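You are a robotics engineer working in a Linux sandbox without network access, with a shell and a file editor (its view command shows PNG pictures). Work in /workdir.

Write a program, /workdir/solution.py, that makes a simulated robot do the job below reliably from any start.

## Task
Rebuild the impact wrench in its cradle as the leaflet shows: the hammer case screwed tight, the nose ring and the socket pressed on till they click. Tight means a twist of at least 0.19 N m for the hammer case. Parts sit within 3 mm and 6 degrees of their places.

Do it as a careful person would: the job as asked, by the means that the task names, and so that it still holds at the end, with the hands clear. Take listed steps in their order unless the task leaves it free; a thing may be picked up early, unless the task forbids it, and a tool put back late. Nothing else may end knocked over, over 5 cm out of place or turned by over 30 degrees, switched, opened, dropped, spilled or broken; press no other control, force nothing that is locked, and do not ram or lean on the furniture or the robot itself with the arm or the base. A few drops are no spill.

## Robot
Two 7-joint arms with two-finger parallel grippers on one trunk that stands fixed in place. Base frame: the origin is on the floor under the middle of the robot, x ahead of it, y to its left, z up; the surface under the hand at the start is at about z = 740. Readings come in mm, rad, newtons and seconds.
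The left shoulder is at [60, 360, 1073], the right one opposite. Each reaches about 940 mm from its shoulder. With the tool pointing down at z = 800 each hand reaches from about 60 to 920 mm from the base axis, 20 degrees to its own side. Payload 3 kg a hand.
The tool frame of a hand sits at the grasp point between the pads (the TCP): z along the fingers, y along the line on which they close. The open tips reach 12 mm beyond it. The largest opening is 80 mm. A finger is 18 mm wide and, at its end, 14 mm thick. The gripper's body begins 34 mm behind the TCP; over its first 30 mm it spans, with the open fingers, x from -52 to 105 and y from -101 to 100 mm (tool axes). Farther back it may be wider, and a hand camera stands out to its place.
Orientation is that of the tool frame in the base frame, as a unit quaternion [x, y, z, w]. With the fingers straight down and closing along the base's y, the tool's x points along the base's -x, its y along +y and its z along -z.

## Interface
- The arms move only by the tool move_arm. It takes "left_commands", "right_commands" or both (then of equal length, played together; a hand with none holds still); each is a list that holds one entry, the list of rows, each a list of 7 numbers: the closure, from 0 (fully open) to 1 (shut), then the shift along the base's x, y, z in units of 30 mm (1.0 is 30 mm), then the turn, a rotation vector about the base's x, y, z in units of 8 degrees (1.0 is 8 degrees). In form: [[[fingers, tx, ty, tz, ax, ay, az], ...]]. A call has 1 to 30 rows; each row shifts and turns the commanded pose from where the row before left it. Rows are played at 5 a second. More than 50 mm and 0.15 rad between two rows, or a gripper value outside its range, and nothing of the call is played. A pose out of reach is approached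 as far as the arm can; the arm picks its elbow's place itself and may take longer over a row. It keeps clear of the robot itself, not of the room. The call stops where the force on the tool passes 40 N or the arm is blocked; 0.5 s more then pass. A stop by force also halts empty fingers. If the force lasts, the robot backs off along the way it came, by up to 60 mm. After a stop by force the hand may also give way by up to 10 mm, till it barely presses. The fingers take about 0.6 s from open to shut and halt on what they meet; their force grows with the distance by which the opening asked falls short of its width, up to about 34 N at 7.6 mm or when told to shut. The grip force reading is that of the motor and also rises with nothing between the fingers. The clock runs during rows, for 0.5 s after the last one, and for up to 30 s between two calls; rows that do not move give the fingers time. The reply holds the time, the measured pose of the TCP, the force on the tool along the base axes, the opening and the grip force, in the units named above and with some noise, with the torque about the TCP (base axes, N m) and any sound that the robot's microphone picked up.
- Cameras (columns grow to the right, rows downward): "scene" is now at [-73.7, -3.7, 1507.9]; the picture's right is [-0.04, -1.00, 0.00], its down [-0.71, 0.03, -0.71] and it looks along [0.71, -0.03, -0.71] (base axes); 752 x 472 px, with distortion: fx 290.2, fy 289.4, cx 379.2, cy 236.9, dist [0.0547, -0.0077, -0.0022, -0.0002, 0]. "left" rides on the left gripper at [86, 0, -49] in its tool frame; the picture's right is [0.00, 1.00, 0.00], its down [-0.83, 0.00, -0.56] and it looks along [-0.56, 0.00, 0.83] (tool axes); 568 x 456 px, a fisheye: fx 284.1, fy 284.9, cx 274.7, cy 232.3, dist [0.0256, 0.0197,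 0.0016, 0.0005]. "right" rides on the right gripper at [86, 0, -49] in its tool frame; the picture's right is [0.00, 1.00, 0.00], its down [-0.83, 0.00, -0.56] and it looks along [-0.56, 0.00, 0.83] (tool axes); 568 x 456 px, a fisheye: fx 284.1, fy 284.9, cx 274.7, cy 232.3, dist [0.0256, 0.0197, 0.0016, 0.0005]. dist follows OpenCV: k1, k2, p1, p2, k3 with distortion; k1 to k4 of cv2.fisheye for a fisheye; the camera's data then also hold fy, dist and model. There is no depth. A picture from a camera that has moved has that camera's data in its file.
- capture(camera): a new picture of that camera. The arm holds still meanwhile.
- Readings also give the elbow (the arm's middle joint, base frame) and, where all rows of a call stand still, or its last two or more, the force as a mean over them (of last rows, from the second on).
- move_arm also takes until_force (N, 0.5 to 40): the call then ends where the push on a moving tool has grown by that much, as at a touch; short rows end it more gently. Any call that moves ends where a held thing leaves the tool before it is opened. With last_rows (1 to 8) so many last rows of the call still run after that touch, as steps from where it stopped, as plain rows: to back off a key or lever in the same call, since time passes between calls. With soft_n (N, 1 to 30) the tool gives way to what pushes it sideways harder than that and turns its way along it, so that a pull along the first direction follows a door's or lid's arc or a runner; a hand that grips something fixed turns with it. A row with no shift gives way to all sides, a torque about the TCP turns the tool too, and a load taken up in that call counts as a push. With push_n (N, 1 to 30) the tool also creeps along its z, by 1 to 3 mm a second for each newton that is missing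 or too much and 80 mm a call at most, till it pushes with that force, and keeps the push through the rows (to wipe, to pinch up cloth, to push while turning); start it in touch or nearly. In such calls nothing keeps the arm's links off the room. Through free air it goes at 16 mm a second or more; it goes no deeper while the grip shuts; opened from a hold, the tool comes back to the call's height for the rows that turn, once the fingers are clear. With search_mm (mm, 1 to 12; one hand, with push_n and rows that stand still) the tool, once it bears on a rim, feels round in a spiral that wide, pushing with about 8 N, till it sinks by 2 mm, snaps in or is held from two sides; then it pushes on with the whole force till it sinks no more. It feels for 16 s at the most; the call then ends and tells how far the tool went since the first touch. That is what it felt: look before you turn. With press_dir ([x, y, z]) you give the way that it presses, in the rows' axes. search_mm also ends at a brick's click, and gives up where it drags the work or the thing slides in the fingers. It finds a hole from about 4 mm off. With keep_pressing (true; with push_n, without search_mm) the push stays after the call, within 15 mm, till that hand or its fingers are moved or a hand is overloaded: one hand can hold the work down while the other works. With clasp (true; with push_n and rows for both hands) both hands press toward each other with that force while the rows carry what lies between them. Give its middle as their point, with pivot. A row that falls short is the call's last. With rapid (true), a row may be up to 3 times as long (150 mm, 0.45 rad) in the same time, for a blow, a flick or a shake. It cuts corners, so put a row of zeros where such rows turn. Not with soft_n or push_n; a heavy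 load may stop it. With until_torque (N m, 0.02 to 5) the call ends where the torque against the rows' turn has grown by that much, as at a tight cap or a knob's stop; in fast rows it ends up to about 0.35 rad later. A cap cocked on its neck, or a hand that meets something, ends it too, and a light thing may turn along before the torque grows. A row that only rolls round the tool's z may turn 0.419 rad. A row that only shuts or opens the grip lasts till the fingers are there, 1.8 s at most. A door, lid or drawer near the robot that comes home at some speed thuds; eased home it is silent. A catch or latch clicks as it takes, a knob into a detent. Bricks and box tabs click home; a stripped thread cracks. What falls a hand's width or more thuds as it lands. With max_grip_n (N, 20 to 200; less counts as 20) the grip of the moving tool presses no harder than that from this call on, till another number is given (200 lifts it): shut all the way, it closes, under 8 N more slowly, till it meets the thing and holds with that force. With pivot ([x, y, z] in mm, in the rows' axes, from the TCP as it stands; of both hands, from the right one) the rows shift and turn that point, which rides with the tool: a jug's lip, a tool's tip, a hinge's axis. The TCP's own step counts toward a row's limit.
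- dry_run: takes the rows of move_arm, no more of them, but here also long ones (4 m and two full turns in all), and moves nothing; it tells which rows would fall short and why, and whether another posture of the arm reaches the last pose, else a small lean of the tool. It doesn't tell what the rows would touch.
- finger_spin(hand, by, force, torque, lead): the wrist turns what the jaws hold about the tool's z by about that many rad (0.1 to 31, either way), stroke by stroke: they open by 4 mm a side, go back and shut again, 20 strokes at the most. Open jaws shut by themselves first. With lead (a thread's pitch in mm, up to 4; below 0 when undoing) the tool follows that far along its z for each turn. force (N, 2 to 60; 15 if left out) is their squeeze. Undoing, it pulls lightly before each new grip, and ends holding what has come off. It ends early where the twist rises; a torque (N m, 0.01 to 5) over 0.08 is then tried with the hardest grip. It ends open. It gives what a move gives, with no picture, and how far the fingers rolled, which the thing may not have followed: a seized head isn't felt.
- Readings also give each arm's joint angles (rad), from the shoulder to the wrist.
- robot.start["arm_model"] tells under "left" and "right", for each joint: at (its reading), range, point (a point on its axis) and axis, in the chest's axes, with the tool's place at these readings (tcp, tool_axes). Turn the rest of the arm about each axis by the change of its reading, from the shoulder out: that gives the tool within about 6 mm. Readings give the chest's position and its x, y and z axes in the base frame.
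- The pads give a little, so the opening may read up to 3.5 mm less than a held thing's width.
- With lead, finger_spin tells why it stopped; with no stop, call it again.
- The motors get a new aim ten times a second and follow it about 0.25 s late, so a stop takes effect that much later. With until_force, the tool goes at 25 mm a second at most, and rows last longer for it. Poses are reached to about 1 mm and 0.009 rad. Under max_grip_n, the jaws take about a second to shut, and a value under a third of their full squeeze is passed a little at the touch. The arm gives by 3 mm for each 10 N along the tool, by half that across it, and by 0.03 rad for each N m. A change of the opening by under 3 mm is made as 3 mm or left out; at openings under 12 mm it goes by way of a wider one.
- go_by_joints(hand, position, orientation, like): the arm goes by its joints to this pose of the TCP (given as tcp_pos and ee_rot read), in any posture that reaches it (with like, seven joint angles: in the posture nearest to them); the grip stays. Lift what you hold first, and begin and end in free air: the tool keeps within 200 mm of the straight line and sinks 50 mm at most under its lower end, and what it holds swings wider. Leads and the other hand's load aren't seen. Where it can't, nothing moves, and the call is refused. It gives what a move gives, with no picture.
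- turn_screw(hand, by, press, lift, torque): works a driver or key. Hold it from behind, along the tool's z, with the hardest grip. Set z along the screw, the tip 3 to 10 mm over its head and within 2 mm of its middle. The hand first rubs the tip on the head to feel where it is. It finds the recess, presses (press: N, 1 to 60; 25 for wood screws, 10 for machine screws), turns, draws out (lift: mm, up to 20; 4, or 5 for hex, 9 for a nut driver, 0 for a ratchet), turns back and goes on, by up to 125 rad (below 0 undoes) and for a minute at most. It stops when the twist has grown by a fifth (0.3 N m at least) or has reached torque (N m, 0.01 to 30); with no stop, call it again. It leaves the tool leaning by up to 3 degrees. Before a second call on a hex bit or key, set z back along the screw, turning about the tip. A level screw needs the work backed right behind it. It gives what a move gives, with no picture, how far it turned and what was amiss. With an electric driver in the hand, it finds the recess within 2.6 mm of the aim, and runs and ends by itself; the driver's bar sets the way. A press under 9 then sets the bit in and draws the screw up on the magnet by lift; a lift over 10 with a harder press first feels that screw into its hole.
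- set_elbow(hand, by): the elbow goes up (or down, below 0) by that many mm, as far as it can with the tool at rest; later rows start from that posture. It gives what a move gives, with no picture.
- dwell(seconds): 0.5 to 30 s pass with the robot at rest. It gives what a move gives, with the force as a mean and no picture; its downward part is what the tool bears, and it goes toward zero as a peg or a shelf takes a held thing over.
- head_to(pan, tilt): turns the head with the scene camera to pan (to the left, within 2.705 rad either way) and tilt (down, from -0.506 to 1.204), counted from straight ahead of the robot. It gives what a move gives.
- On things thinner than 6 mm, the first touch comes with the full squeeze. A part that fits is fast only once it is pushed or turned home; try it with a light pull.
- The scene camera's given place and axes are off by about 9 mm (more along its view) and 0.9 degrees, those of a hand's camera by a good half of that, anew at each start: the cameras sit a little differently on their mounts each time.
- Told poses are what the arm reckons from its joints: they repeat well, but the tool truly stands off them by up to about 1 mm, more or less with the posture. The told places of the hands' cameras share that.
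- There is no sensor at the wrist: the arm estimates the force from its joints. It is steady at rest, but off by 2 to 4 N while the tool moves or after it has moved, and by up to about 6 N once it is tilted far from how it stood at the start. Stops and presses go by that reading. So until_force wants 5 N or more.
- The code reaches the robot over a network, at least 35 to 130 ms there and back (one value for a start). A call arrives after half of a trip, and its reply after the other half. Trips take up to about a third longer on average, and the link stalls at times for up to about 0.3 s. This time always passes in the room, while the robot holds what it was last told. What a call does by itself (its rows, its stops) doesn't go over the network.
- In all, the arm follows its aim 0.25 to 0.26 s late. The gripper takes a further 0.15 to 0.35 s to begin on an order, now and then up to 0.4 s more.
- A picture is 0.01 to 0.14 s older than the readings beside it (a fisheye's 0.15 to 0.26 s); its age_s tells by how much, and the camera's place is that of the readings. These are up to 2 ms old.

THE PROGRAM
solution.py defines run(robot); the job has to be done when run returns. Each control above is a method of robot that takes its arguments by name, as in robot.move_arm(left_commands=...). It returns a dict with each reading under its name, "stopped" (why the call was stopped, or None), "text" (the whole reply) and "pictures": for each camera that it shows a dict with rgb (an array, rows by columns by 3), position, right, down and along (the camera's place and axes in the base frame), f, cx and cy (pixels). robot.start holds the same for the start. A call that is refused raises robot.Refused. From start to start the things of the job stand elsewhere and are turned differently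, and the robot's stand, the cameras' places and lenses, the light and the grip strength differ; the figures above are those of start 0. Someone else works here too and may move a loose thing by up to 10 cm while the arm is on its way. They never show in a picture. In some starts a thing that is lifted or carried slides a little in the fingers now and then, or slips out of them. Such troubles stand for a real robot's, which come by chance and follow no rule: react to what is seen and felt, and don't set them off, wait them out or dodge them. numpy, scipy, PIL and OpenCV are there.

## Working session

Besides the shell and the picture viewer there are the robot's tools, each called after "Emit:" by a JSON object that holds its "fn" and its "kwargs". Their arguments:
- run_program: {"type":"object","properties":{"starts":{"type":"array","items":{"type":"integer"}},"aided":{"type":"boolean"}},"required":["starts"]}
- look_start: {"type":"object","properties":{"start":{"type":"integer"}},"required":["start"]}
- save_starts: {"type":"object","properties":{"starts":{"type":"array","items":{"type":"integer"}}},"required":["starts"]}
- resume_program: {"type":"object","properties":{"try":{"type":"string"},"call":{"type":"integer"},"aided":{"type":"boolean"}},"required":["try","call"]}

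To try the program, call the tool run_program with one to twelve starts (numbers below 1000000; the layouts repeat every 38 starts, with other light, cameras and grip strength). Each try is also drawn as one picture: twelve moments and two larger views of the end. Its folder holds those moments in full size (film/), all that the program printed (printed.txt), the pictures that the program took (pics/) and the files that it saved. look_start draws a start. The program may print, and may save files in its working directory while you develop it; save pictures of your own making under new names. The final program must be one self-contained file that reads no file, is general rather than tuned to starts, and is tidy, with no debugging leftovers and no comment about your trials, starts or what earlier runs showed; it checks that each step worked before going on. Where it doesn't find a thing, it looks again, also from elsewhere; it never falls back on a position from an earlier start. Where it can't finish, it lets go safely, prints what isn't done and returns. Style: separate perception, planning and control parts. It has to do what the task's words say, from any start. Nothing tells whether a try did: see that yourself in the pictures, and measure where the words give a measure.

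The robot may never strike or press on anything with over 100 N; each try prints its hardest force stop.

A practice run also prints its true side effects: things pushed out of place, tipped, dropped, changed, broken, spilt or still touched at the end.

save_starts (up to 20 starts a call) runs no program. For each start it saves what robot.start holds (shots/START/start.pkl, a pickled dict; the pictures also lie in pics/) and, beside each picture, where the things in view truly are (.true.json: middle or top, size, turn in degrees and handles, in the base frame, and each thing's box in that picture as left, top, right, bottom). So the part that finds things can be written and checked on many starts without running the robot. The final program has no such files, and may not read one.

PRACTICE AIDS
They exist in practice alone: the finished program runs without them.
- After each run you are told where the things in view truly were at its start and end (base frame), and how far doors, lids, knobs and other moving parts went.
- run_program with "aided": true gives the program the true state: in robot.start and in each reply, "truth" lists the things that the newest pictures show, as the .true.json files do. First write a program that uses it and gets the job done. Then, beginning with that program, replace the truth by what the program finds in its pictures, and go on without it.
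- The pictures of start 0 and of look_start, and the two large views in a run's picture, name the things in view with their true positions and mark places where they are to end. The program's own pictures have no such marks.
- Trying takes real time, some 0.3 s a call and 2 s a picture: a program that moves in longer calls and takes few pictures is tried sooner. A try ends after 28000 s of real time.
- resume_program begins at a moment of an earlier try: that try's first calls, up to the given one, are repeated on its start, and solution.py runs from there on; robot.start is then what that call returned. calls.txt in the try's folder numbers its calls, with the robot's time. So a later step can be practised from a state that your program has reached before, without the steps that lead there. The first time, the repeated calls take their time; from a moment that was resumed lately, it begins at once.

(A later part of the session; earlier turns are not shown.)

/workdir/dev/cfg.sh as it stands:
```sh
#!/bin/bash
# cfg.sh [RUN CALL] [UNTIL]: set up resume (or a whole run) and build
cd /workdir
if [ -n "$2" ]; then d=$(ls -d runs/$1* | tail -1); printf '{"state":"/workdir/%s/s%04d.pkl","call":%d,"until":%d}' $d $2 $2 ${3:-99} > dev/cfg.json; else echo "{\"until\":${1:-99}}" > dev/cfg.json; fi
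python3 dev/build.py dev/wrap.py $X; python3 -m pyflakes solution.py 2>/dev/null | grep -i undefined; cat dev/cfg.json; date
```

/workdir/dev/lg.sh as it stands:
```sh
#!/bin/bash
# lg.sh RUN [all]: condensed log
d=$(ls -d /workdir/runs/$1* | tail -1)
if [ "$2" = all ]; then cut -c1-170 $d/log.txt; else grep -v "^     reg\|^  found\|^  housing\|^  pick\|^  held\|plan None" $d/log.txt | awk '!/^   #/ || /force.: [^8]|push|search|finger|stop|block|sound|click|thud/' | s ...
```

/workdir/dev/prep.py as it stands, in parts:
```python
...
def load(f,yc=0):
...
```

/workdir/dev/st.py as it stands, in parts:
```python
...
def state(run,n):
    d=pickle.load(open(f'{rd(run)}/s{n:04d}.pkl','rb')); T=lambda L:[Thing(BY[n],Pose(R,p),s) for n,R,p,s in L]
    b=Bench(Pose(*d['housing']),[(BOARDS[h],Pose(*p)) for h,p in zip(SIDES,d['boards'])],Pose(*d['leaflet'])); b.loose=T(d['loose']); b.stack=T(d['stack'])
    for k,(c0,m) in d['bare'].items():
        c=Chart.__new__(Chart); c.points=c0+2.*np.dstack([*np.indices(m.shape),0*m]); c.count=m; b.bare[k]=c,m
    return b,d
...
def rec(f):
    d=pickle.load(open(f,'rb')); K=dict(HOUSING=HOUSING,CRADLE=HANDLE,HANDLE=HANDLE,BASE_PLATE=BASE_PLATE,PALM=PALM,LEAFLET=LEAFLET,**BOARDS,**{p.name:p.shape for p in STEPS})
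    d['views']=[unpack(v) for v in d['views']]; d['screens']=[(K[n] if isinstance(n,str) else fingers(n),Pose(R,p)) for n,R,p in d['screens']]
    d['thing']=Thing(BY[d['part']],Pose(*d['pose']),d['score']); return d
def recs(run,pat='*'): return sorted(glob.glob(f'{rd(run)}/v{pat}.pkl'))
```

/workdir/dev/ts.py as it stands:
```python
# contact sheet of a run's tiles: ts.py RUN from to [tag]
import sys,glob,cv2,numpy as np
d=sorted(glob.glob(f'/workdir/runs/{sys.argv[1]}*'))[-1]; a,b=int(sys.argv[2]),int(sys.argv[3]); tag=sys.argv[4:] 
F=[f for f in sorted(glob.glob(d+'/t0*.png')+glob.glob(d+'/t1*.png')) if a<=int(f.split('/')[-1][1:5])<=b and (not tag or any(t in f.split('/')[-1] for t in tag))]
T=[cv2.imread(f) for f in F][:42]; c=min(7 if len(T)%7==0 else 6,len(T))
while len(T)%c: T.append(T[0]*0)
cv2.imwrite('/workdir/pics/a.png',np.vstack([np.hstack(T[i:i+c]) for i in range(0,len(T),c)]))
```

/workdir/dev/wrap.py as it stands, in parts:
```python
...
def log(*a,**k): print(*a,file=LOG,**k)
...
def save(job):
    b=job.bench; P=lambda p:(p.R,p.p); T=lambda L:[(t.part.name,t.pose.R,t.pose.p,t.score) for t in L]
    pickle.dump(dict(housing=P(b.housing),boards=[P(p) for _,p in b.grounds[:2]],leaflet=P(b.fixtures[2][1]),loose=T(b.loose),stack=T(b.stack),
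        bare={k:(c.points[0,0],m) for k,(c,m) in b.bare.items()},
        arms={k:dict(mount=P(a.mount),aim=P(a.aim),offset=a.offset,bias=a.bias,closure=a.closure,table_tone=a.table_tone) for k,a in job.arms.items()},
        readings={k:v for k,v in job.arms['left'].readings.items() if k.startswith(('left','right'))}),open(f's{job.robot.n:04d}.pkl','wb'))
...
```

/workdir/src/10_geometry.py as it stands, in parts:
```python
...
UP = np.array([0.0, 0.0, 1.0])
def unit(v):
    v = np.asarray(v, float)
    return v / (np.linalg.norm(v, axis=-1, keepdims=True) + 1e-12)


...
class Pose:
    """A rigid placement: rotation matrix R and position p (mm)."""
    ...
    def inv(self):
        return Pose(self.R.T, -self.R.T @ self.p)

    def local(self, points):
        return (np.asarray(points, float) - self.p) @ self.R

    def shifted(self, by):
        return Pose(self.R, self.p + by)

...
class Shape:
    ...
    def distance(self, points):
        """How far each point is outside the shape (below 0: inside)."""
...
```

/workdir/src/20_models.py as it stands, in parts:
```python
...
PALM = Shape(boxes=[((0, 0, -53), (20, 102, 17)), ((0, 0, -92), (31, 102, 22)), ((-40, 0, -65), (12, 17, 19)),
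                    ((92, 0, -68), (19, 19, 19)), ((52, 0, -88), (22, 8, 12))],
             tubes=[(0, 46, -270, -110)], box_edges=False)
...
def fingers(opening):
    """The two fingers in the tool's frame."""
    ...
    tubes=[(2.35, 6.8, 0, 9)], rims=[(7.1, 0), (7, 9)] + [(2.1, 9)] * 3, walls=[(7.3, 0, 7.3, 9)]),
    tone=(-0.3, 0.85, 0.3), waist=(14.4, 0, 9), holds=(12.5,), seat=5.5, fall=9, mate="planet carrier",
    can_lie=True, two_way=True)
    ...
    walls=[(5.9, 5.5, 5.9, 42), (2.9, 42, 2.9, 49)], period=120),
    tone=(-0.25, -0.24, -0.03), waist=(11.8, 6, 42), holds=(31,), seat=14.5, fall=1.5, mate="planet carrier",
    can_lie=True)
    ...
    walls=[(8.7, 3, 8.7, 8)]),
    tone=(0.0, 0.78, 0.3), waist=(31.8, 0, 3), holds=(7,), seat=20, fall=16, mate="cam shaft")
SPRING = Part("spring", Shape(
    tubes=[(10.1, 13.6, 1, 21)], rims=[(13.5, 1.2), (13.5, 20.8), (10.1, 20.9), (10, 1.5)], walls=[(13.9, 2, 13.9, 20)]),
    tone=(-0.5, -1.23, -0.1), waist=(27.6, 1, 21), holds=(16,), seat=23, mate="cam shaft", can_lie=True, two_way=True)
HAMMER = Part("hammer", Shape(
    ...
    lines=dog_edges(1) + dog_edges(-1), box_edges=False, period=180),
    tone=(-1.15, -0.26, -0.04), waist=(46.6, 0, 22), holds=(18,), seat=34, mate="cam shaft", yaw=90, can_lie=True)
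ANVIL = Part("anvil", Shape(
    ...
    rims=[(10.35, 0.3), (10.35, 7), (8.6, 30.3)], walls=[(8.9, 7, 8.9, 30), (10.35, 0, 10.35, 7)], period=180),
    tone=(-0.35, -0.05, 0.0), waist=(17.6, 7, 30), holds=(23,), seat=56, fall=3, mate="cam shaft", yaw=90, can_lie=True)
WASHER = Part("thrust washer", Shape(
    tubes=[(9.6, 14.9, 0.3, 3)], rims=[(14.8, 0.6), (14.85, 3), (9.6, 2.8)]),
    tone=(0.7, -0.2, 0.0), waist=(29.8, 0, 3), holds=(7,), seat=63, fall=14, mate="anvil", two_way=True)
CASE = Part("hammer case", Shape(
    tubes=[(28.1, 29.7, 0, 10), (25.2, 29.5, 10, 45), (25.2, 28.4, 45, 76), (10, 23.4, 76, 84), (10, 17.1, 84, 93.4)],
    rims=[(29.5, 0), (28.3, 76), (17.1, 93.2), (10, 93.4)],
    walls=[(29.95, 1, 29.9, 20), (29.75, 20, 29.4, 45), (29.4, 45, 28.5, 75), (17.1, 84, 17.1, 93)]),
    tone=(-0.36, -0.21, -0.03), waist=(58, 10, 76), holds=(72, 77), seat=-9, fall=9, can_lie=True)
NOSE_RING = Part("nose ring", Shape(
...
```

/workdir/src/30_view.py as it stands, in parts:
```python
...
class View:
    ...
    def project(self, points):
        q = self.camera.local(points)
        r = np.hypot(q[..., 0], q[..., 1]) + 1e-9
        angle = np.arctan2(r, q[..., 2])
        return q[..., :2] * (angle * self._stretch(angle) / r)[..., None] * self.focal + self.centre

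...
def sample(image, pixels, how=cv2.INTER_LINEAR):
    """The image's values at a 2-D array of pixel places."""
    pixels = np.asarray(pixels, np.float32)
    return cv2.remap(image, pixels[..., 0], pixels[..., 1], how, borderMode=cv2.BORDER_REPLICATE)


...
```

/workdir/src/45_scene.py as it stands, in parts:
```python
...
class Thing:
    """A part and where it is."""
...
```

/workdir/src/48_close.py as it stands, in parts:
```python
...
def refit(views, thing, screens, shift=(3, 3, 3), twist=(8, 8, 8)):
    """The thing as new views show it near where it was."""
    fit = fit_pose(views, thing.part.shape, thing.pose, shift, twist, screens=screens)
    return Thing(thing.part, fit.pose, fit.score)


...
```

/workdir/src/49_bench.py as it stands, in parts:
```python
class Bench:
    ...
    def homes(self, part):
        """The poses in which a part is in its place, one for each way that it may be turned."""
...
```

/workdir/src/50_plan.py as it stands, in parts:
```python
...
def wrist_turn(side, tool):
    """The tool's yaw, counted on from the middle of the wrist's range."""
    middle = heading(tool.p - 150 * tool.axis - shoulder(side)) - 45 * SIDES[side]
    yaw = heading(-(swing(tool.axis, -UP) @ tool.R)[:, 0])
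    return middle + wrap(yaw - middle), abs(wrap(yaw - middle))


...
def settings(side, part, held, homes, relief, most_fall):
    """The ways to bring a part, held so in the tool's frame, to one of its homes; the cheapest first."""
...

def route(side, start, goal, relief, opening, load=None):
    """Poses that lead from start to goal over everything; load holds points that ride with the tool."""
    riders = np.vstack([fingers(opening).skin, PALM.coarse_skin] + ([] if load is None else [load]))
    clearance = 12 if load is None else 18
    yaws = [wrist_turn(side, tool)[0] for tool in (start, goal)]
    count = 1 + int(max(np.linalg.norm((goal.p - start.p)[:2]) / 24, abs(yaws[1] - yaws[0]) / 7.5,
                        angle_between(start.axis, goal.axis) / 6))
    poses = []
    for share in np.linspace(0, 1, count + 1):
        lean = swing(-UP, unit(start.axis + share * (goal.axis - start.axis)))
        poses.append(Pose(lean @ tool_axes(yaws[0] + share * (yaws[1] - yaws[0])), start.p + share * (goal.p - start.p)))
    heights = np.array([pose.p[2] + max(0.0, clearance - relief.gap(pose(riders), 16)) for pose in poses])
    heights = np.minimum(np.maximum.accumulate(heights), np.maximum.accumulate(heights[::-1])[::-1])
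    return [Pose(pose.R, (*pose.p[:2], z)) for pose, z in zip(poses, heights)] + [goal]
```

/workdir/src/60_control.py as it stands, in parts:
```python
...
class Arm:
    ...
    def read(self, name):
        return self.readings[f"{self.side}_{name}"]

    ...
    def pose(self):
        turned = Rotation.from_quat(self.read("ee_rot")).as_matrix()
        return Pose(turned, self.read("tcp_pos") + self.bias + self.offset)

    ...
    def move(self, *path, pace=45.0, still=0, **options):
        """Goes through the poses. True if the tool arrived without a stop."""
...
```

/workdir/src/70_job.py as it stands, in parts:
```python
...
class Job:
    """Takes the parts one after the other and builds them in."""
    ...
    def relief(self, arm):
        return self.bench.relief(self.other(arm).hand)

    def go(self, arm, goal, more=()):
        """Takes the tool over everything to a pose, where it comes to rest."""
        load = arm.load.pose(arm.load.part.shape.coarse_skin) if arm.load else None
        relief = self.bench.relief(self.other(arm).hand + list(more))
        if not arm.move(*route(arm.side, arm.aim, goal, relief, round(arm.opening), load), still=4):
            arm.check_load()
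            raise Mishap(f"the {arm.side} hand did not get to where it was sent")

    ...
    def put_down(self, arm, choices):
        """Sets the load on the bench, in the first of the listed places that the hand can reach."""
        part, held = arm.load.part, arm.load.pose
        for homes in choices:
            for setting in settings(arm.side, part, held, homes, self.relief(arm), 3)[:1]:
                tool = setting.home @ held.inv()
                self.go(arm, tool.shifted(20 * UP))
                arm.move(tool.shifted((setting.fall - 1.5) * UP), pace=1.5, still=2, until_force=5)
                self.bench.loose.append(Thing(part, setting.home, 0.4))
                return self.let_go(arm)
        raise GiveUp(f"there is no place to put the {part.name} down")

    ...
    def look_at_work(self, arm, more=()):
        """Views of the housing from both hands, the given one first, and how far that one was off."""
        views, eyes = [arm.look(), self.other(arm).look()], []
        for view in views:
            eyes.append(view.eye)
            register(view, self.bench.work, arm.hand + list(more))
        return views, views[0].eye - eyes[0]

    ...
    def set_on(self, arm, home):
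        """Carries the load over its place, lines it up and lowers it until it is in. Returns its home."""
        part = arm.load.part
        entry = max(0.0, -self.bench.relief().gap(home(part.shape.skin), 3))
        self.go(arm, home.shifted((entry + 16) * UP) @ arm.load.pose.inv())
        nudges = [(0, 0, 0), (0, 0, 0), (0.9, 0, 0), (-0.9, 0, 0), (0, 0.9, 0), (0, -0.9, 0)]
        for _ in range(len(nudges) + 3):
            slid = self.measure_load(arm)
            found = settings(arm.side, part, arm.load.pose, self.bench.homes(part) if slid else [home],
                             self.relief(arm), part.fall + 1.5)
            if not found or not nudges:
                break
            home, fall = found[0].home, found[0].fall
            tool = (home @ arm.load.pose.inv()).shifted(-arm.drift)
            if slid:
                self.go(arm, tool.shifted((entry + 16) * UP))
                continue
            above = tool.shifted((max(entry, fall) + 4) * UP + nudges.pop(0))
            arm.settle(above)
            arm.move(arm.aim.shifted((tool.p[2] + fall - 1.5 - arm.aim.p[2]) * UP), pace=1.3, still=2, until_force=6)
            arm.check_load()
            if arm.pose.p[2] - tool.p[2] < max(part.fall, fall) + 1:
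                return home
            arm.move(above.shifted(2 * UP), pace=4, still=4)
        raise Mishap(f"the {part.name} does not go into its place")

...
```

```bash
cd /workdir && dev/lg.sh 020 | head -230
```

```text
STEP 1 rotor call 49 t=17s cpu=0
 rec rotor [581.68 220.46 748.02] t0.0@71 y-0.0 s0.45
 plan cost 1.3 grasp [581.68 220.46 809.02] lean 0 yaw -64 home [665.18 1.21 767.27] t0.0@0 y30.1 fall 0.0
 #58 l17 [603.7 164. 834.2] F[ 0.4 -0.3 -1.4] w0.0 stopped in row 4 (left hand): the held thing left the tool; the commanded pose is now the measured 
 MISHAP the fingers do not hold the rotor
STEP 1 rotor call 59 t=33s cpu=5
 rec rotor [583.03 220.35 747.95] t0.0@88 y-0.0 s0.46
 plan cost 1.3 grasp [583.03 220.35 808.95] lean 0 yaw -62 home [665.18 1.21 767.27] t0.0@0 y30.1 fall 0.0
 slid [ 0.23 -0.1 -0.59] [ 0.03 -0.36 -0. ]
 #96 l26 {uf: 6} [666.4 -0.2 826.5] F[-0.4 0.5 3.9] w9.0 
 seated rotor [664.95 1.52 766.97] t0.1@20 y30.1 s0.51
 off [-0.23 0.31 -0.29]
STEP 2 bearing plate call 100 t=83s cpu=14
 rec bearing [686.23 146.22 747.67] t20.8@-85 y-109.0 s0.45
 plan cost 4.4 grasp [686.75 140.55 762.62] lean 21 yaw -70 home [665.09 1.57 804.27] t0.0@0 y-74.9 fall 7.1
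 slid [-0.64 -0.01 -0.02] [-0.2 -1.21 -0.07]
 #113 l21 {uf: 6} [665.4 1.5 827. ] F[ 0.1 -0.5 3.2] w47.6 
 seated bearing [665.28 1.96 804.85] t0.1@161 y-74.8 s0.51
 off [0.19 0.39 0.58]
STEP 3 planet carrier call 117 t=104s cpu=17
 rec planet [575.49 367.8 744.88] t13.7@96 y118.4 s0.52
 plan cost 7.0 grasp [575.37 368.96 756.56] lean 31 yaw -84 home [665.09 1.57 816.27] t0.0@0 y0.1 fall 4.4
 slid [-0.25 -0.01 -0.1 ] [ 0. -0.26 0.19]
 #130 l15 {uf: 6} [663.8 0.9 831.6] F[ 0.7 -1.2 6.4] w36.8 
 seated planet [665.06 1.68 816.69] t0.2@120 y-0.6 s0.45
 off [-0.03 0.11 0.42]
STEP 4 planet gear call 134 t=124s cpu=19
 rec planet [775.64 292.1 754.32] t0.0@56 y0.0 s0.52
 plan cost 2.7 grasp [775.64 292.1 766.82] lean 0 yaw -49 home [677.14 1.6 820.27] t0.0@0 y45.1 fall 0.6
 slid [-0.05 0.04 -0.26] [-0.01 -0.11 -0. ]
 #149 l18 {uf: 6} [679. -0.1 833.7] F[-0.9 0. 2.7] w12.7 
 seated planet [677.19 1.68 820.34] t0.0@16 y45.1 s0.27
 off [0.06 0.08 0.08]
 seated planet [677.71 0.63 821.25] t0.1@-76 y45.1 s0.28
 off [ 0.58 -0.97 0.98]
 rec planet [678.2 0.6 822.43] t0.0@-2 y45.2 s0.50
STEP 5 planet gear call 157 t=151s cpu=22
 rec planet [768.59 253.42 754.21] t0.0@96 y0.0 s0.51
 plan cost 2.5 grasp [768.59 253.42 766.71] lean 0 yaw -54 home [659.09 12.26 820.27] t0.0@0 y0.1 fall 0.5
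 slid [ 0.23 0.03 -0.47] [ 0.01 -0.64 0. ]
 MISHAP the planet gear does not go into its place
 #171 l17 {uf: 5} [647.1 481.6 752.3] F[-1.1 -0.2 4.7] w12.6 
STEP 5 planet gear call 173 t=171s cpu=25
 rec planet [763.27 330.74 754.11] t0.0@50 y-89.9 s0.57
 plan cost 2.5 grasp [763.27 330.74 766.61] lean 0 yaw -40 home [659.09 12.26 820.27] t0.0@0 y-104.9 fall 0.5
 slid [ 0.21 0.01 -0.4 ] [ 0. -0.66 0. ]
 #186 l16 {uf: 6} [658.4 11.7 833.6] F[-1.7 1.6 5.5] w12.7 
 seated planet [658.99 12.17 820.34] t0.0@137 y-104.9 s0.38
 off [-0.1 -0.09 0.07]
STEP 6 planet gear call 190 t=192s cpu=27
 rec planet [646.32 482.55 740.5 ] t0.0@50 y0.0 s0.63
 plan cost 6.8 grasp [646.13 482.64 754.18] lean 10 yaw -25 home [658.88 -8.7 820.27] t0.0@0 y-104.9 fall 3.5
 slid [-0.21 -0.02 -0.34] [ 0. -0.22 -0. ]
 MISHAP the planet gear does not go into its place
 #203 l16 {uf: 5} [645.4 482.4 753.8] F[-1.6 -0.7 0.7] w12.6 stopped in row 16 (left hand): touch 
STEP 6 planet gear call 205 t=215s cpu=31
 rec planet [646.14 482.1 740.27] t0.0@33 y-4.7 s0.64
 plan cost 6.1 grasp [645.92 482.21 754.18] lean 10 yaw -27 home [658.88 -8.7 820.27] t0.0@0 y-104.9 fall 0.5
 slid [ 0.27 0. -0.47] [-0.02 -0.44 0.07]
 #218 l18 {uf: 6} [658.8 -10.1 835.1] F[-0.7 0.1 3.4] w12.3 
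 seated planet [658.79 -8.78 820.89] t0.0@29 y-104.9 s0.37
 off [-0.1 -0.08 0.62]
STEP 7 ring gear call 222 t=239s cpu=34
 rec ring ge [560.06 154.9 744.89] t13.1@-177 y160.6 s0.64
 plan cost 2.2 grasp [556.88 154.73 758.52] lean 13 yaw -12 home [665.04 1.72 816.27] t0.0@0 y135.1 fall 0.0
 slid [ 0.15 -0.01 -0.35] [ 0.36 -0.87 0.09]
 #236 l18 {uf: 6} [664.6 1.2 829.5] F[-2.4 0.2 4.8] w48.0 
 seated ring ge [664.79 1.63 816.54] t0.2@72 y135.1 s0.50
 off [-0.25 -0.09 0.28]
STEP 8 cam shaft call 240 t=261s cpu=36
 rec cam sha [672.1 369.01 745.88] t17.8@94 y155.6 s0.51
 plan cost 1.9 grasp [671.51 378.47 775.39] lean 18 yaw -41 home [665.04 1.72 829.27] t0.0@0 y119.4 fall 0.0
 #249 l22 [667.4 154. 839. ] F[ 0.3 1.5 -1.8] w0.0 stopped in row 11 (left hand): the held thing left the tool; the commanded pose is now the measured
 MISHAP the fingers do not hold the cam shaft
STEP 8 cam shaft call 250 t=274s cpu=39
 rec cam sha [666.19 181.58 749.5 ] t0.0@146 y13.8 s0.50
 plan cost 0.9 grasp [666.19 181.58 780.5 ] lean 0 yaw -49 home [665.04 1.72 829.27] t0.0@0 y-0.6 fall 0.0
 slid [-0.01 -0.01 -0.06] [ 0.01 -0.03 0.31]
 #287 l11 {uf: 6} [665.1 0.7 861.2] F[-0.7 -0.2 -0.5] w11.5 stopped in row 10 (left hand): touch 
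 seated cam sha [665.18 1.14 830.57] t0.3@84 y-0.9 s0.36
 off [ 0.14 -0.58 1.31]
 seated cam sha [664.95 1.14 830.48] t0.0@56 y-0.4 s0.48
 off [-0.09 -0.58 1.21]
 rec cam sha [664.97 1.17 830.87] t0.0@-47 y-0.8 s0.50
STEP 9 spring seat call 295 t=328s cpu=48
 rec spring [ 638. -205.32 757.08] t0.0@123 y90.1 s0.53
 plan cost 5.1 grasp [ 638. -205.32 764.08] lean 0 yaw 63 home [664.97 1.17 834.77] t0.0@0 y60.1 fall 6.8
 slid [-0.38 -0. -0.19] [-0.02 0.76 0.01]
 #309 r30 {uf: 6} [665.1 1.2 850.6] F[ 0.4 -0.3 0. ] w30.5 
 #310 r5 {uf: 6} [665.4 1.2 848.8] F[-0.3 -0.5 3.8] w30.5 
 seated spring [665.31 0.96 835.44] t0.0@-90 y60.1 s0.41
 off [ 0.34 -0.21 0.67]
STEP 10 spring call 314 t=353s cpu=52
 rec spring [ 556.68 -232.18 740.3 ] t0.0@141 y0.1 s0.56
 plan cost 1.4 grasp [ 556.68 -232.18 756.3 ] lean 0 yaw 21 home [664.97 1.17 837.77] t0.0@0 y15.1 fall 0.0
 slid [-0.77 -0.09 0.28] [0.02 1.48 0. ]
 #327 r10 {uf: 6} [665.1 1.8 854.1] F[-0.1 -0.5 1.2] w27.4 stopped in row 9 (right hand): touch 
 seated spring [665.49 1.93 838.9 ] t0.1@16 y15.1 s0.46
 off [0.52 0.76 1.13]
STEP 11 hammer call 331 t=372s cpu=54
 rec hammer [ 616.1 -343.5 749.22] t0.0@132 y93.8 s0.59
 plan cost 1.1 grasp [ 616.1 -343.5 767.22] lean 0 yaw 42 home [664.97 1.17 848.77] t0.0@0 y90.1 fall 0.0
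 slid [-0.29 -0. -0.15] [ 0.12 -0.28 -0.21]
 #345 r30 {uf: 6} [665.5 0.7 867.8] F[-0.7 -0.1 -0.5] w46.8 stopped in row 30 (right hand): touch 
 seated hammer [664.9 0.8 849. ] t0.3@-126 y92.2 s0.50
 off [-0.07 -0.37 0.23]
STEP 12 anvil call 349 t=401s cpu=58
 rec anvil [ 722.5 -155.05 747.39] t21.3@96 y-170.3 s0.43
 plan cost 2.8 grasp [ 721.62 -146.74 768.82] lean 21 yaw 111 home [664.97 1.17 870.77] t0.0@0 y90.1 fall 0.0
 slid [-0.22 -0.03 -0.24] [ 0.08 -1.15 -0.98]
 #362 r14 {uf: 6} [666.2 1. 893.9] F[-0.7 0.4 0.9] w17.4 stopped in row 14 (right hand): touch 
 seated anvil [665.18 1.41 871.39] t0.1@-35 y90.4 s0.47
 off [0.21 0.24 0.62]
STEP 13 thrust washer call 366 t=424s cpu=60
 rec thrust [ 709.69 -261.92 757.3 ] t0.0@159 y-90.1 s0.60
 plan cost 4.5 grasp [ 709.69 -261.92 764.3 ] lean 0 yaw 54 home [665.24 1.37 877.77] t0.0@0 y-89.9 fall 6.3
 slid [-0.06 -0. -0.06] [-0.01 -0.02 0. ]
 #379 r30 {uf: 6} [665.6 1.1 907.2] F[0. 0.3 3. ] w28.6 stopped in row 18 (right hand): touch 
 slid [-0.03 0. -0.01] [-0.02 -0.16 -0. ]
 #384 r30 {uf: 6} [664.5 0.4 907.5] F[0.2 0. 2.3] w28.6 stopped in row 17 (right hand): touch 
 slid [-0.02 0. -0.01] [-0. -0.08 -0. ]
 #389 r30 {uf: 6} [666.5 2.2 902.4] F[-0.5 -1.2 2. ] w28.6 stopped in row 21 (right hand): touch 
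 slid [-0.03 -0. -0. ] [-0.03 -0.14 -0. ]
 #395 r30 {uf: 6} [664.8 1.2 901.8] F[-0.1 0. 0.3] w28.6 stopped in row 23 (right hand): touch 
 slid [-0.47 -0.03 0.35] [-0.06 1.69 0.02]
 #401 r30 {uf: 6} [665.5 1.6 902.2] F[0.2 0.4 2.2] w28.6 stopped in row 21 (right hand): touch 
 slid [-0.12 0.03 0.26] [ 0.02 0.94 -0.02]
 #407 r30 {uf: 6} [665.8 -0.9 902.5] F[0.4 0.7 2.7] w28.6 stopped in row 21 (right hand): touch 
 slid [-0.01 -0. -0.01] [ 0. -0.04 -0. ]
 MISHAP the thrust washer does not go into its place
 File "solution.py", line 1845, in recover
 self.put_down(arm, self.bench.waiting_places(arm.side, thing, self.relief(arm)))
 ~~~~~~~~~~~~~^^^^^^^^^^^^^^^^^^^^^^^^^^^^^^^^^^^^^^^^^^^^^^^^^^^^^^^^^^^^^^^^^^^
 File "solution.py", line 1748, in put_down
 raise GiveUp(f"there is no place to put the {part.name} down")
<run_path>.GiveUp: there is no place to put the thrust washer down

END call 410 t=493s cpu=65
stack 
 stator [665.27 1.33 787.77] t0.1 
 rotor [665.02 1.54 798.97] t0.1 
 bearing plate [665.27 1.96 810.85] t0.1 
 planet carrier [665.05 1.7 825.94] t0.2 
 planet gear [678.2 0.6 826.93] t0.0 
 planet gear [658.99 12.17 824.84] t0.0 
 planet gear [658.79 -8.78 825.39] t0.0 
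 ring gear [664.8 1.66 823.54] t0.2 
 cam shaft [664.96 1.15 855.48] t0.0 
 spring seat [665.31 0.96 839.44] t0.0 
 spring [665.5 1.93 849.9 ] t0.1 
 hammer [664.85 0.73 863.5 ] t0.3 
 anvil [665.21 1.39 892.84] t0.1
```

```bash
cd /workdir && dev/lg.sh 020 all | sed -n '/^STEP 13/,$p' | grep -v "reg " | head -70; python3 dev/ts.py 020 372 410 held
```

```text
STEP 13 thrust washer call 366 t=424s cpu=60
   #367 move_a r18  [ 708.8 -261.6  825.4] F[1.4 0.  1.4] w79.9  
   #369 move_a r18  [ 708.8 -261.4  825.2] F[-0.2  0.7 -0.4] w79.9  
  rec thrust  [ 709.69 -261.92  757.3 ] t0.0@159 y-90.1 s0.60
  plan cost 4.5 grasp [ 709.69 -261.92  764.3 ] lean 0 yaw 54 home [665.24   1.37 877.77] t0.0@0 y-89.9 fall 6.3
   #371 move_a r11  [ 709.  -262.4  814. ] F[ 0.5 -0.5  0.5] w43.0  
  pick thrust  [ 709.91 -262.39  757.3 ] t0.0@-122 y-90.1 s0.65
   #373 move_a r15 {'until_force': 8} [ 709.4 -262.5  764. ] F[-0.5  0.7  1.7] w43.0  
   #374 move_a r4  [ 709.6 -262.4  763.7] F[-0.3  0.3  1. ] w28.6  
   #375 move_a r19  [664.5   1.8 936.2] F[ 0.  -0.3  0.5] w28.6  
  held thrust  [664.61   2.45 929.65] t0.1@-162 y-90.0 s0.47
     slid [-0.06 -0.   -0.06] [-0.01 -0.02  0.  ]
   #378 move_a r6  [664.7   0.8 924.5] F[0.1 0.2 1.1] w28.6  
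   #379 move_a r30 {'until_force': 6} [665.6   1.1 907.2] F[0.  0.3 3. ] w28.6 stopped in row 18 (right hand): touch 
   #380 move_a r9  [664.6   0.8 926.4] F[0.1 0.6 0.2] w28.6  
  held thrust  [664.58   1.23 919.66] t0.1@-52 y-90.0 s0.48
     slid [-0.03  0.   -0.01] [-0.02 -0.16 -0.  ]
   #383 move_a r4  [664.8   0.7 924.3] F[0.4 0.8 0.8] w28.6  
   #384 move_a r30 {'until_force': 6} [664.5   0.4 907.5] F[0.2 0.  2.3] w28.6 stopped in row 17 (right hand): touch 
   #385 move_a r9  [664.3   1.3 926.2] F[ 0.3 -0.3 -0.7] w28.6  
  held thrust  [664.32   1.49 919.61] t0.2@-30 y-90.0 s0.47
     slid [-0.02  0.   -0.01] [-0.   -0.08 -0.  ]
   #388 move_a r4  [666.    1.1 924.2] F[ 0.  -0.1 -0.2] w28.6  
   #389 move_a r30 {'until_force': 6} [666.5   2.2 902.4] F[-0.5 -1.2  2. ] w28.6 stopped in row 21 (right hand): touch 
   #390 move_a r11  [665.    0.3 926.2] F[ 0.8 -0.8 -0.3] w28.6  
  held thrust  [665.1    0.74 919.75] t0.4@-152 y-90.0 s0.48
     slid [-0.03 -0.   -0.  ] [-0.03 -0.14 -0.  ]
   #393 move_a r4  [664.    0.1 924.3] F[ 0.6 -0.4  0.4] w28.6  
   #394 move_a r4  [663.9   0.4 924.4] F[ 0.8 -0.4  0.9] w28.6  
   #395 move_a r30 {'until_force': 6} [664.8   1.2 901.8] F[-0.1  0.   0.3] w28.6 stopped in row 23 (right hand): touch 
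   #396 move_a r11  [663.2   1.1 925.6] F[-0.1 -0.9 -0.4] w28.6  
  held thrust  [663.56   1.84 918.53] t2.2@48 y-90.1 s0.49
     slid [-0.47 -0.03  0.35] [-0.06  1.69  0.02]
   #399 move_a r4  [664.    1.7 925.2] F[ 0.6 -0.4 -0.1] w28.6  
   #400 move_a r4  [665.1   1.7 925. ] F[ 0.1 -0.4 -0.2] w28.6  
   #401 move_a r30 {'until_force': 6} [665.5   1.6 902.2] F[0.2 0.4 2.2] w28.6 stopped in row 21 (right hand): touch 
   #402 move_a r11  [664.3   1.6 926.8] F[ 0.3 -0.1 -0.7] w28.6  
  held thrust  [664.82   2.78 919.75] t0.7@70 y-89.9 s0.50
     slid [-0.12  0.03  0.26] [ 0.02  0.94 -0.02]
   #405 move_a r4  [664.1  -1.  925.1] F[-0.1 -0.4  0.5] w28.6  
   #406 move_a r4  [665.1  -1.2 925.4] F[ 0.  -0.3  0.6] w28.6  
   #407 move_a r30 {'until_force': 6} [665.8  -0.9 902.5] F[0.4 0.7 2.7] w28.6 stopped in row 21 (right hand): touch 
   #408 move_a r11  [664.3  -1.1 926.2] F[0.1 0.8 0. ] w28.6  
  held thrust  [664.8    0.26 919.09] t0.4@-133 y-89.9 s0.45
     slid [-0.01 -0.   -0.01] [ 0.   -0.04 -0.  ]
  MISHAP the thrust washer does not go into its place
  File "solution.py", line 1845, in recover
    self.put_down(arm, self.bench.waiting_places(arm.side, thing, self.relief(arm)))
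    ~~~~~~~~~~~~~^^^^^^^^^^^^^^^^^^^^^^^^^^^^^^^^^^^^^^^^^^^^^^^^^^^^^^^^^^^^^^^^^^^
  File "solution.py", line 1748, in put_down
    raise GiveUp(f"there is no place to put the {part.name} down")
<run_path>.GiveUp: there is no place to put the thrust washer down

END call 410 t=493s cpu=65
stack 
 stator [665.27   1.33 787.77] t0.1 
 rotor [665.02   1.54 798.97] t0.1 
 bearing plate [665.27   1.96 810.85] t0.1 
 planet carrier [665.05   1.7  825.94] t0.2 
 planet gear [678.2    0.6  826.93] t0.0 
 planet gear [658.99  12.17 824.84] t0.0 
 planet gear [658.79  -8.78 825.39] t0.0 
 ring gear [664.8    1.66 823.54] t0.2 
 cam shaft [664.96   1.15 855.48] t0.0 
 spring seat [665.31   0.96 839.44] t0.0 
 spring [665.5    1.93 849.9 ] t0.1 
 hammer [664.85   0.73 863.5 ] t0.3 
 anvil [665.21   1.39 892.84] t0.1
```

View /workdir/pics/a.png

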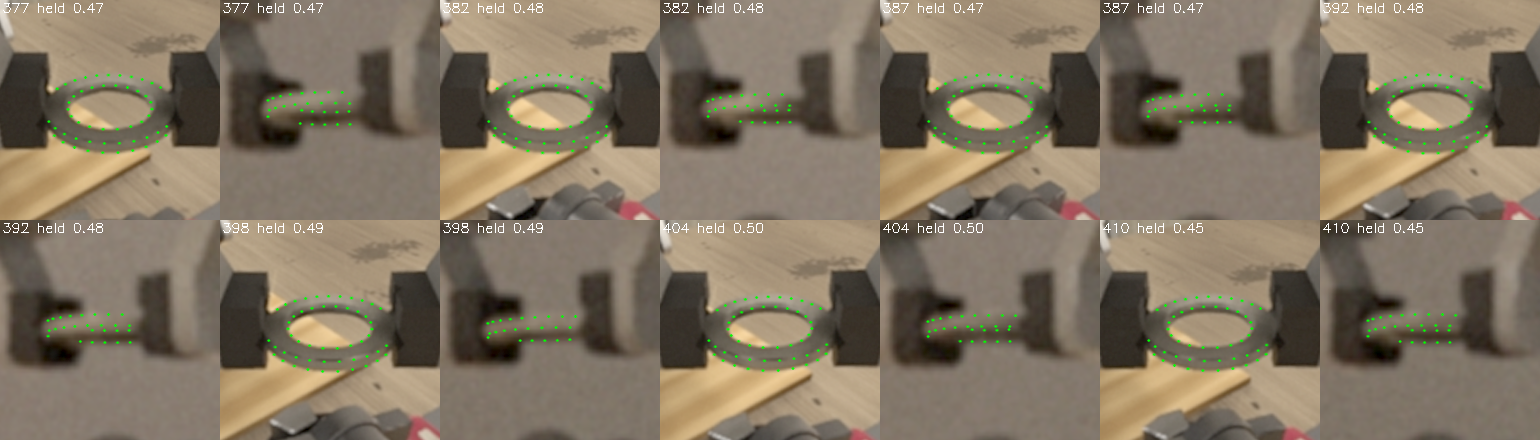

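```bash
cd /workdir && cat > dev/t32.py <<'E'
from st import *
run=sys.argv[1]; c=np.array(eval(sys.argv[2]),float); s=float(sys.argv[3]); T=[]
for n in sys.argv[4:]:
    for f in recs(run,f'{int(n):04d}*')[:1]:
        d=rec(f)
        for v in d['views']:
            z=unit(c-v.eye); x=unit(np.cross(z,UP)); y=np.cross(z,x); a=np.linspace(-s,s,360)
            im=(255*(sample(v.rgb,v.project(c+a[None,:,None]*x+a[:,None,None]*y),cv2.INTER_CUBIC)[...,::-1]/255.)**.65).astype(np.uint8).copy()
            cv2.putText(im,n,(2,14),0,.5,(0,255,0),1); T.append(im)
while len(T)%4: T.append(T[0]*0)
cv2.imwrite('/workdir/pics/a.png',np.vstack([np.hstack(T[i:i+4]) for i in range(0,len(T),4)]))
E
cd dev && python3 t32.py 020 "(665,1,890)" 45 366 382 387 392
```

```text
(no output)
```

View /workdir/pics/a.png

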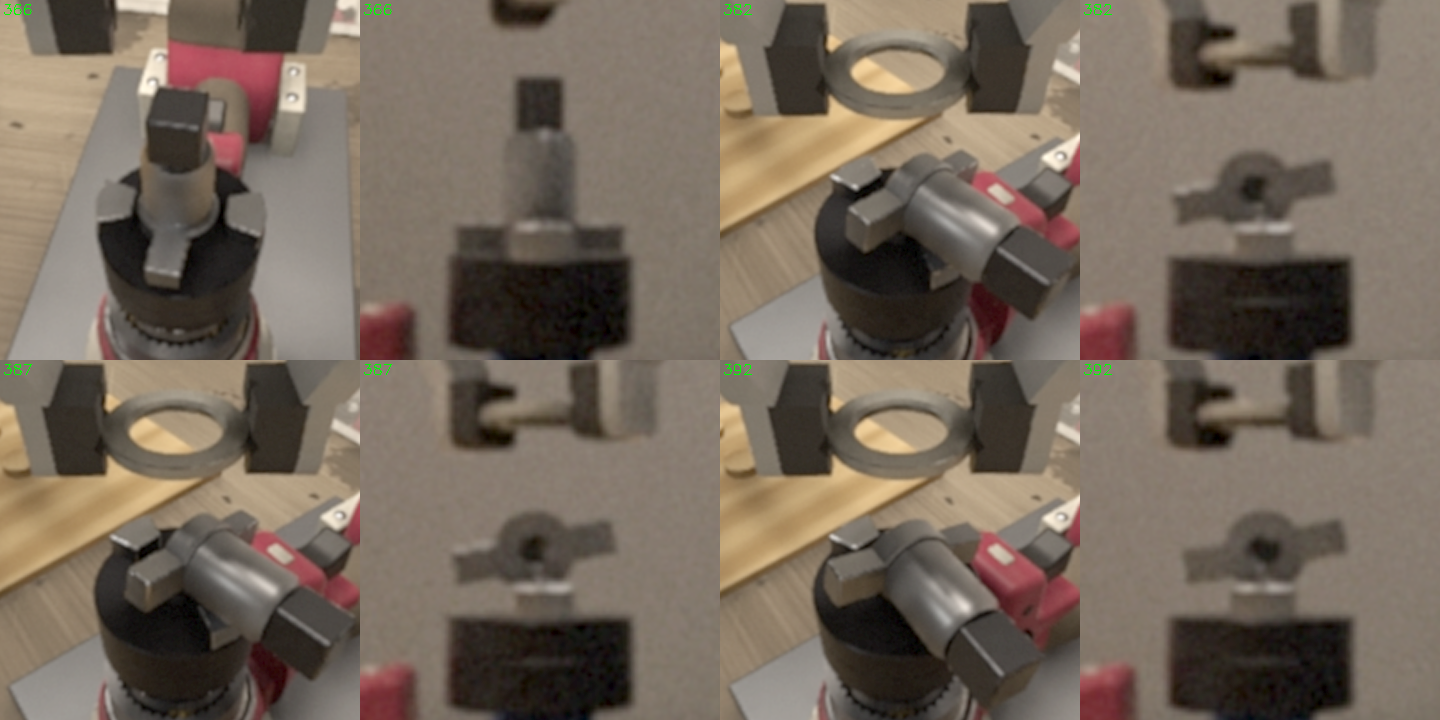

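```bash
cd /workdir/dev && python3 t32.py 020 "(665,1,890)" 45 360 377; ./lg.sh 020 all | sed -n '/^STEP 12/,/^STEP 13/p'; grep -n "^ *37[5-9]\|^ *380" ../runs/020_start0/calls.txt | cut -c1-250
```

```text
STEP 12 anvil call 349 t=401s cpu=58
   #350 move_a r13  [ 721.8 -147.4  850.6] F[-0.7 -0.2  0.6] w79.7  
   #352 move_a r22  [ 721.8 -147.2  850.5] F[0.  0.4 0. ] w79.7  
  rec anvil [ 722.5  -155.05  747.39] t21.3@96 y-170.3 s0.43
  plan cost 2.8 grasp [ 721.62 -146.74  768.82] lean 21 yaw 111 home [664.97   1.17 870.77] t0.0@0 y90.1 fall 0.0
   #354 move_a r16  [ 720.  -128.2  814.7] F[-0.2  0.2  1.9] w30.9  
  pick anvil [ 722.81 -155.08  747.39] t21.3@96 y-170.3 s0.33
   #356 move_a r15 {'until_force': 8} [ 721.6 -147.   767.8] F[0.  1.5 2.8] w30.9  
   #357 move_a r4  [ 721.6 -147.   767.7] F[0.  1.6 2.9] w17.4  
   #358 move_a r20  [666.5   1.4 918.2] F[ 0.1 -0.8 -0.4] w17.4  
     reg [-0.18  0.03 -0.13] s0.49
     reg [ 0.26  0.1  -0.31] s0.44
  held anvil [666.28   2.01 896.11] t1.2@-178 y90.9 s0.48
     slid [-0.22 -0.03 -0.24] [ 0.08 -1.15 -0.98]
   #361 move_a r6  [666.    0.4 906.3] F[-1.   0.1 -0.4] w17.4  
   #362 move_a r14 {'until_force': 6} [666.2   1.  893.9] F[-0.7  0.4  0.9] w17.4 stopped in row 14 (right hand): touch 
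   #363 move_a r4  [666.2   1.  894. ] F[-0.5  0.6 -0.1] w23.4  
   #364 move_a r9  [667.1   1.  943.6] F[ 0.4  0.5 -0.5] w23.4  
     reg [0.06 0.09 0.03] s0.48
     reg [ 0.48  0.06 -0.01] s0.45
  seated anvil [665.18   1.41 871.39] t0.1@-35 y90.4 s0.47
     off [0.21 0.24 0.62]
STEP 13 thrust washer call 366 t=424s cpu=60
375:375 813.5 s move_arm
376:376 813.5 s capture
377:377 813.6 s capture
378:378 815.7 s move_arm
379:379 820.0 s move_arm
380:380 822.4 s move_arm
```

View /workdir/pics/a.png

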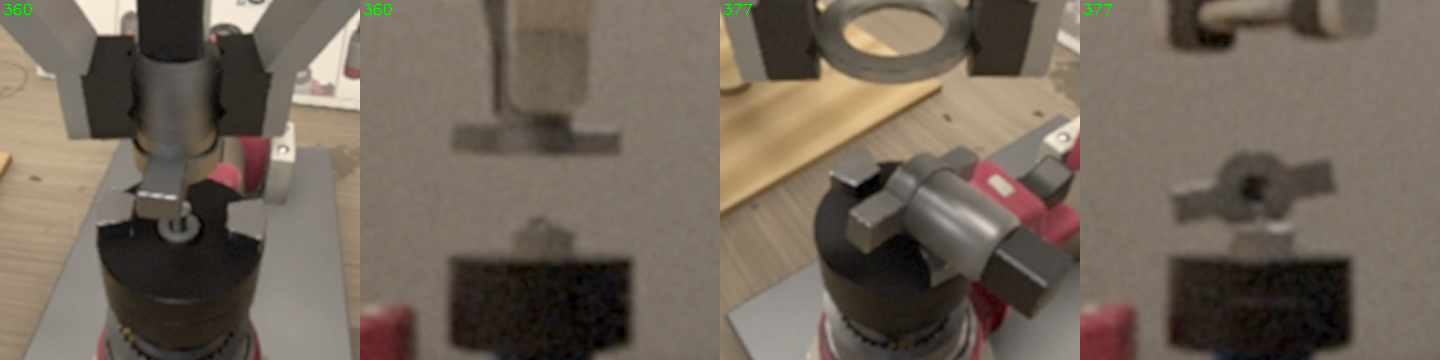

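```bash
cd /workdir/dev && cat > t33.py <<'E'
from st import *
b,d=state('020',366); a=d['arms']['right']; aim=Pose(*a['aim']); r=rec(recs('020','0370*')[0]); goal=r['views'][0].tool
an=b.stack[-1]; rel=b.relief()
P=route('right',aim,goal,rel,23)
for p,q in zip(P,P[1:]):
  for s in (0,.5):
    t=Pose(p.R,p.p+s*(q.p-p.p))
    print(t.p.round(),round(wrist_turn('right',t)[0]),[round(float(sh.distance(t.local(an.pose(an.part.shape.skin))).min()),1) for sh in (fingers(23),fingers(80),PALM)])
E
python3 t33.py | head -16
```

```text
[667.   2. 944.] 10 [18.3, 37.3, 65.8]
[669.  -9. 941.] 10 [15.0, 26.5, 63.0]
[671. -20. 938.] 9 [12.2, 16.4, 60.2]
[673. -31. 938.] 9 [12.2, 12.3, 60.2]
[674. -42. 938.] 9 [17.0, 12.2, 60.2]
[676. -53. 926.] 9 [23.0, 0.3, 48.3]
[678. -64. 914.] 8 [26.2, 3.9, 36.5]
[680. -75. 910.] 8 [33.9, 10.1, 31.6]
[681. -86. 905.] 7 [43.7, 15.9, 26.7]
[683. -97. 900.] 7 [54.1, 25.9, 21.8]
[ 685. -108.  895.] 6 [64.0, 36.0, 17.0]
[ 687. -119.  890.] 6 [74.6, 46.2, 17.7]
[ 688. -130.  885.] 5 [85.5, 57.0, 25.1]
[ 690. -141.  880.] 5 [96.4, 68.0, 35.2]
[ 692. -152.  875.] 4 [106.6, 78.4, 45.0]
[ 693. -163.  870.] 4 [117.2, 88.8, 55.2]
```

```bash
cd /workdir && python3 - <<'E'
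import re
def sub(f,a,b,n=1):
    s=open(f).read(); assert a in s,(f,a); open(f,'w').write(s.replace(a,b) if n==0 else s.replace(a,b,n))
sub('src/50_plan.py','''def route(side, start, goal, relief, opening, load=None):
    """Poses that lead from start to goal over everything; load holds points that ride with the tool."""
    riders = np.vstack([fingers(opening).skin, PALM.coarse_skin] + ([] if load is None else [load]))''','''def route(side, start, goal, relief, openings, load=None):
    """Poses that lead from start to goal over everything; load holds points that ride with the tool."""
    riders = np.vstack([fingers(opening).skin for opening in openings] + [PALM.coarse_skin]
                       + ([] if load is None else [load]))''')
sub('src/70_job.py','''        if not arm.move(*route(arm.side, arm.aim, goal, relief, round(arm.opening), load), still=4):''','''        openings = [round(arm.opening)] + [round(80 * (1 - arm.closure))] * (load is None)
        if not arm.move(*route(arm.side, arm.aim, goal, relief, openings, load), still=4):''')
m='src/20_models.py'
sub(m,'seat=5.5, fall=9,','seat=6.3, fall=11,')
sub(m,'seat=14.5, fall=1.5','seat=15.7, fall=1.5')
sub(m,'seat=20, fall=16','seat=21, fall=16')
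sub(m,'seat=23, mate','seat=24.2, mate')
sub(m,'seat=34, mate','seat=34.5, mate')
sub(m,'seat=56, fall=3','seat=56.7, fall=3')
sub(m,'seat=63, fall=14','seat=63.7, fall=14')
sub(m,'holds=(72, 77), seat=-9, fall=9','holds=(79, 72), seat=-9, fall=10')
sub('src/70_job.py','''            found = settings(arm.side, part, arm.load.pose, self.bench.homes(part) if slid else [home],
                             self.relief(arm), part.fall + 1.5)
            if not found or not nudges:
                break
            home, fall = found[0].home, found[0].fall
            tool = (home @ arm.load.pose.inv()).shifted(-arm.drift)
            if slid:
''','''            found = settings(arm.side, part, arm.load.pose, [home], self.relief(arm), part.fall + 1.5)
            anew = slid or not found
            if anew:
                found = settings(arm.side, part, arm.load.pose, self.bench.homes(part), self.relief(arm), part.fall + 1.5)
            if not found or not nudges:
                break
            home, fall = found[0].home, found[0].fall
            tool = (home @ arm.load.pose.inv()).shifted(-arm.drift)
            if anew:
''')
sub('src/70_job.py','self.relief(arm), 3)[:1]:','self.relief(arm), 8)[:1]:')
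E
cat > dev/sub.py <<'E'
def sub(f,a,b,n=1):
    f='/workdir/src/'+f if not f.startswith(('/','src','dev')) else f
    s=open(f).read(); assert a in s,(f,a); open(f,'w').write(s.replace(a,b) if n==0 else s.replace(a,b,n))
E
cat > dev/x1.py <<'E'
def _x(job,arm,part,home):
    if part is not CASE: return _cp(job,arm,part,home)
    views,_=job.look_at_work(arm,[(part.shape,home)])
    seen=refit(views,Thing(part,home.shifted(7*UP)),job.bench.work+arm.hand,(1,1,5),(2,2,2))
    save(job); log('STATE',job.robot.n,job.robot.truth)
    raise Halt
_cp=Job.check_place; Job.check_place=_x
E
X=dev/x1.py dev/cfg.sh 020 366 15
```

```text
{"state":"/workdir/runs/020_start0/s0366.pkl","call":366,"until":15}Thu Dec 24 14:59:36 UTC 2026
```

Emit:
{"fn": "resume_program", "kwargs": {"try": "020_start0", "call": 366, "aided": true}}

```text
start 0: the program ran to its end; ended at 1027 s after 107 calls; force stops 0; side effects: none; picture: runs/021_start0/film.png
truly, at the start (base frame, mm): copper wound stator middle [821.0, 354.0, 762.0], turned -67.0 degrees; magnet rotor middle [582.0, 220.0, 781.0], turned -165.0 degrees; bearing plate middle [687.0, 143.0, 753.0], turned -18.0 degrees; planet carrier middle [576.0, 370.0, 754.0], turned -94.0 degrees; brass planet gear middle [763.0, 331.0, 758.0], turned -86.0 degrees; brass planet gear middle [776.0, 292.0, 758.0], turned -86.0 degrees; brass planet gear middle [769.0, 253.0, 758.0], turned -86.0 degrees; ring gear middle [559.0, 154.0, 752.0], turned 128.0 degrees; cam shaft middle [667.0, 378.0, 769.0], turned -175.0 degrees; brass spring seat middle [638.0, -206.0, 761.0], turned -85.0 degrees; blue spring middle [557.0, -233.0, 751.0], turned -10.0 degrees; impact hammer middle [616.0, -345.0, 764.0],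 turned -82.0 degrees; winged anvil middle [722.0, -148.0, 768.0], turned -171.0 degrees; white thrust washer middle [710.0, -263.0, 758.0], turned -85.0 degrees; hammer case middle [812.0, -188.0, 778.0], turned 1.0 degrees; rubber nose ring middle [791.0, -305.0, 754.0], turned -85.0 degrees
truly, at the end (base frame, mm): copper wound stator middle [665.0, 1.0, 789.0], turned -95.0 degrees; bearing plate middle [687.0, 143.0, 753.0], turned -18.0 degrees; planet carrier middle [576.0, 370.0, 754.0], turned -94.0 degrees; brass planet gear middle [763.0, 331.0, 758.0], turned -86.0 degrees; brass planet gear middle [776.0, 292.0, 758.0], turned -86.0 degrees; brass planet gear middle [769.0, 253.0, 758.0], turned -86.0 degrees; ring gear middle [559.0, 156.0, 752.0], turned 128.0 degrees; cam shaft middle [667.0, 378.0, 769.0], turned -175.0 degrees; brass spring seat middle [666.0, 0.0, 808.0], turned -116.0 degrees; impact hammer middle [665.0, 1.0, 832.0], turned -88.0 degrees; winged anvil middle [528.0, 109.0, 749.0], turned -164.0 degrees; white thrust washer middle [665.0, 1.0, 848.0], turned -85.0 degrees; hammer case middle [812.0, -194.0, 778.0], turned -85.0 degrees; rubber nose ring middle [791.0, -305.0, 754.0], turned -85.0 degrees; black nut socket middle [743.0, -392.0, 754.0], turned 69.0 degrees; stripped wrench body middle [734.0, 0.0, 805.0], turned -90.0 degrees
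Trying again: the right hand did not get to where it was sent.
Trying again: the thrust washer is not seen in its place.
Trying again: the thrust washer has moved.
Trying again: the thrust washer has moved.
Trying again: the thrust washer has moved.
Trying again: the thrust washer has moved.
Trying again: the thrust washer has moved.
Trying again: the thrust washer has moved.
aise GiveUp(f"the {STEPS[done].name} could not be built in")
<run_path>.GiveUp: the thrust washer could not be built in
```

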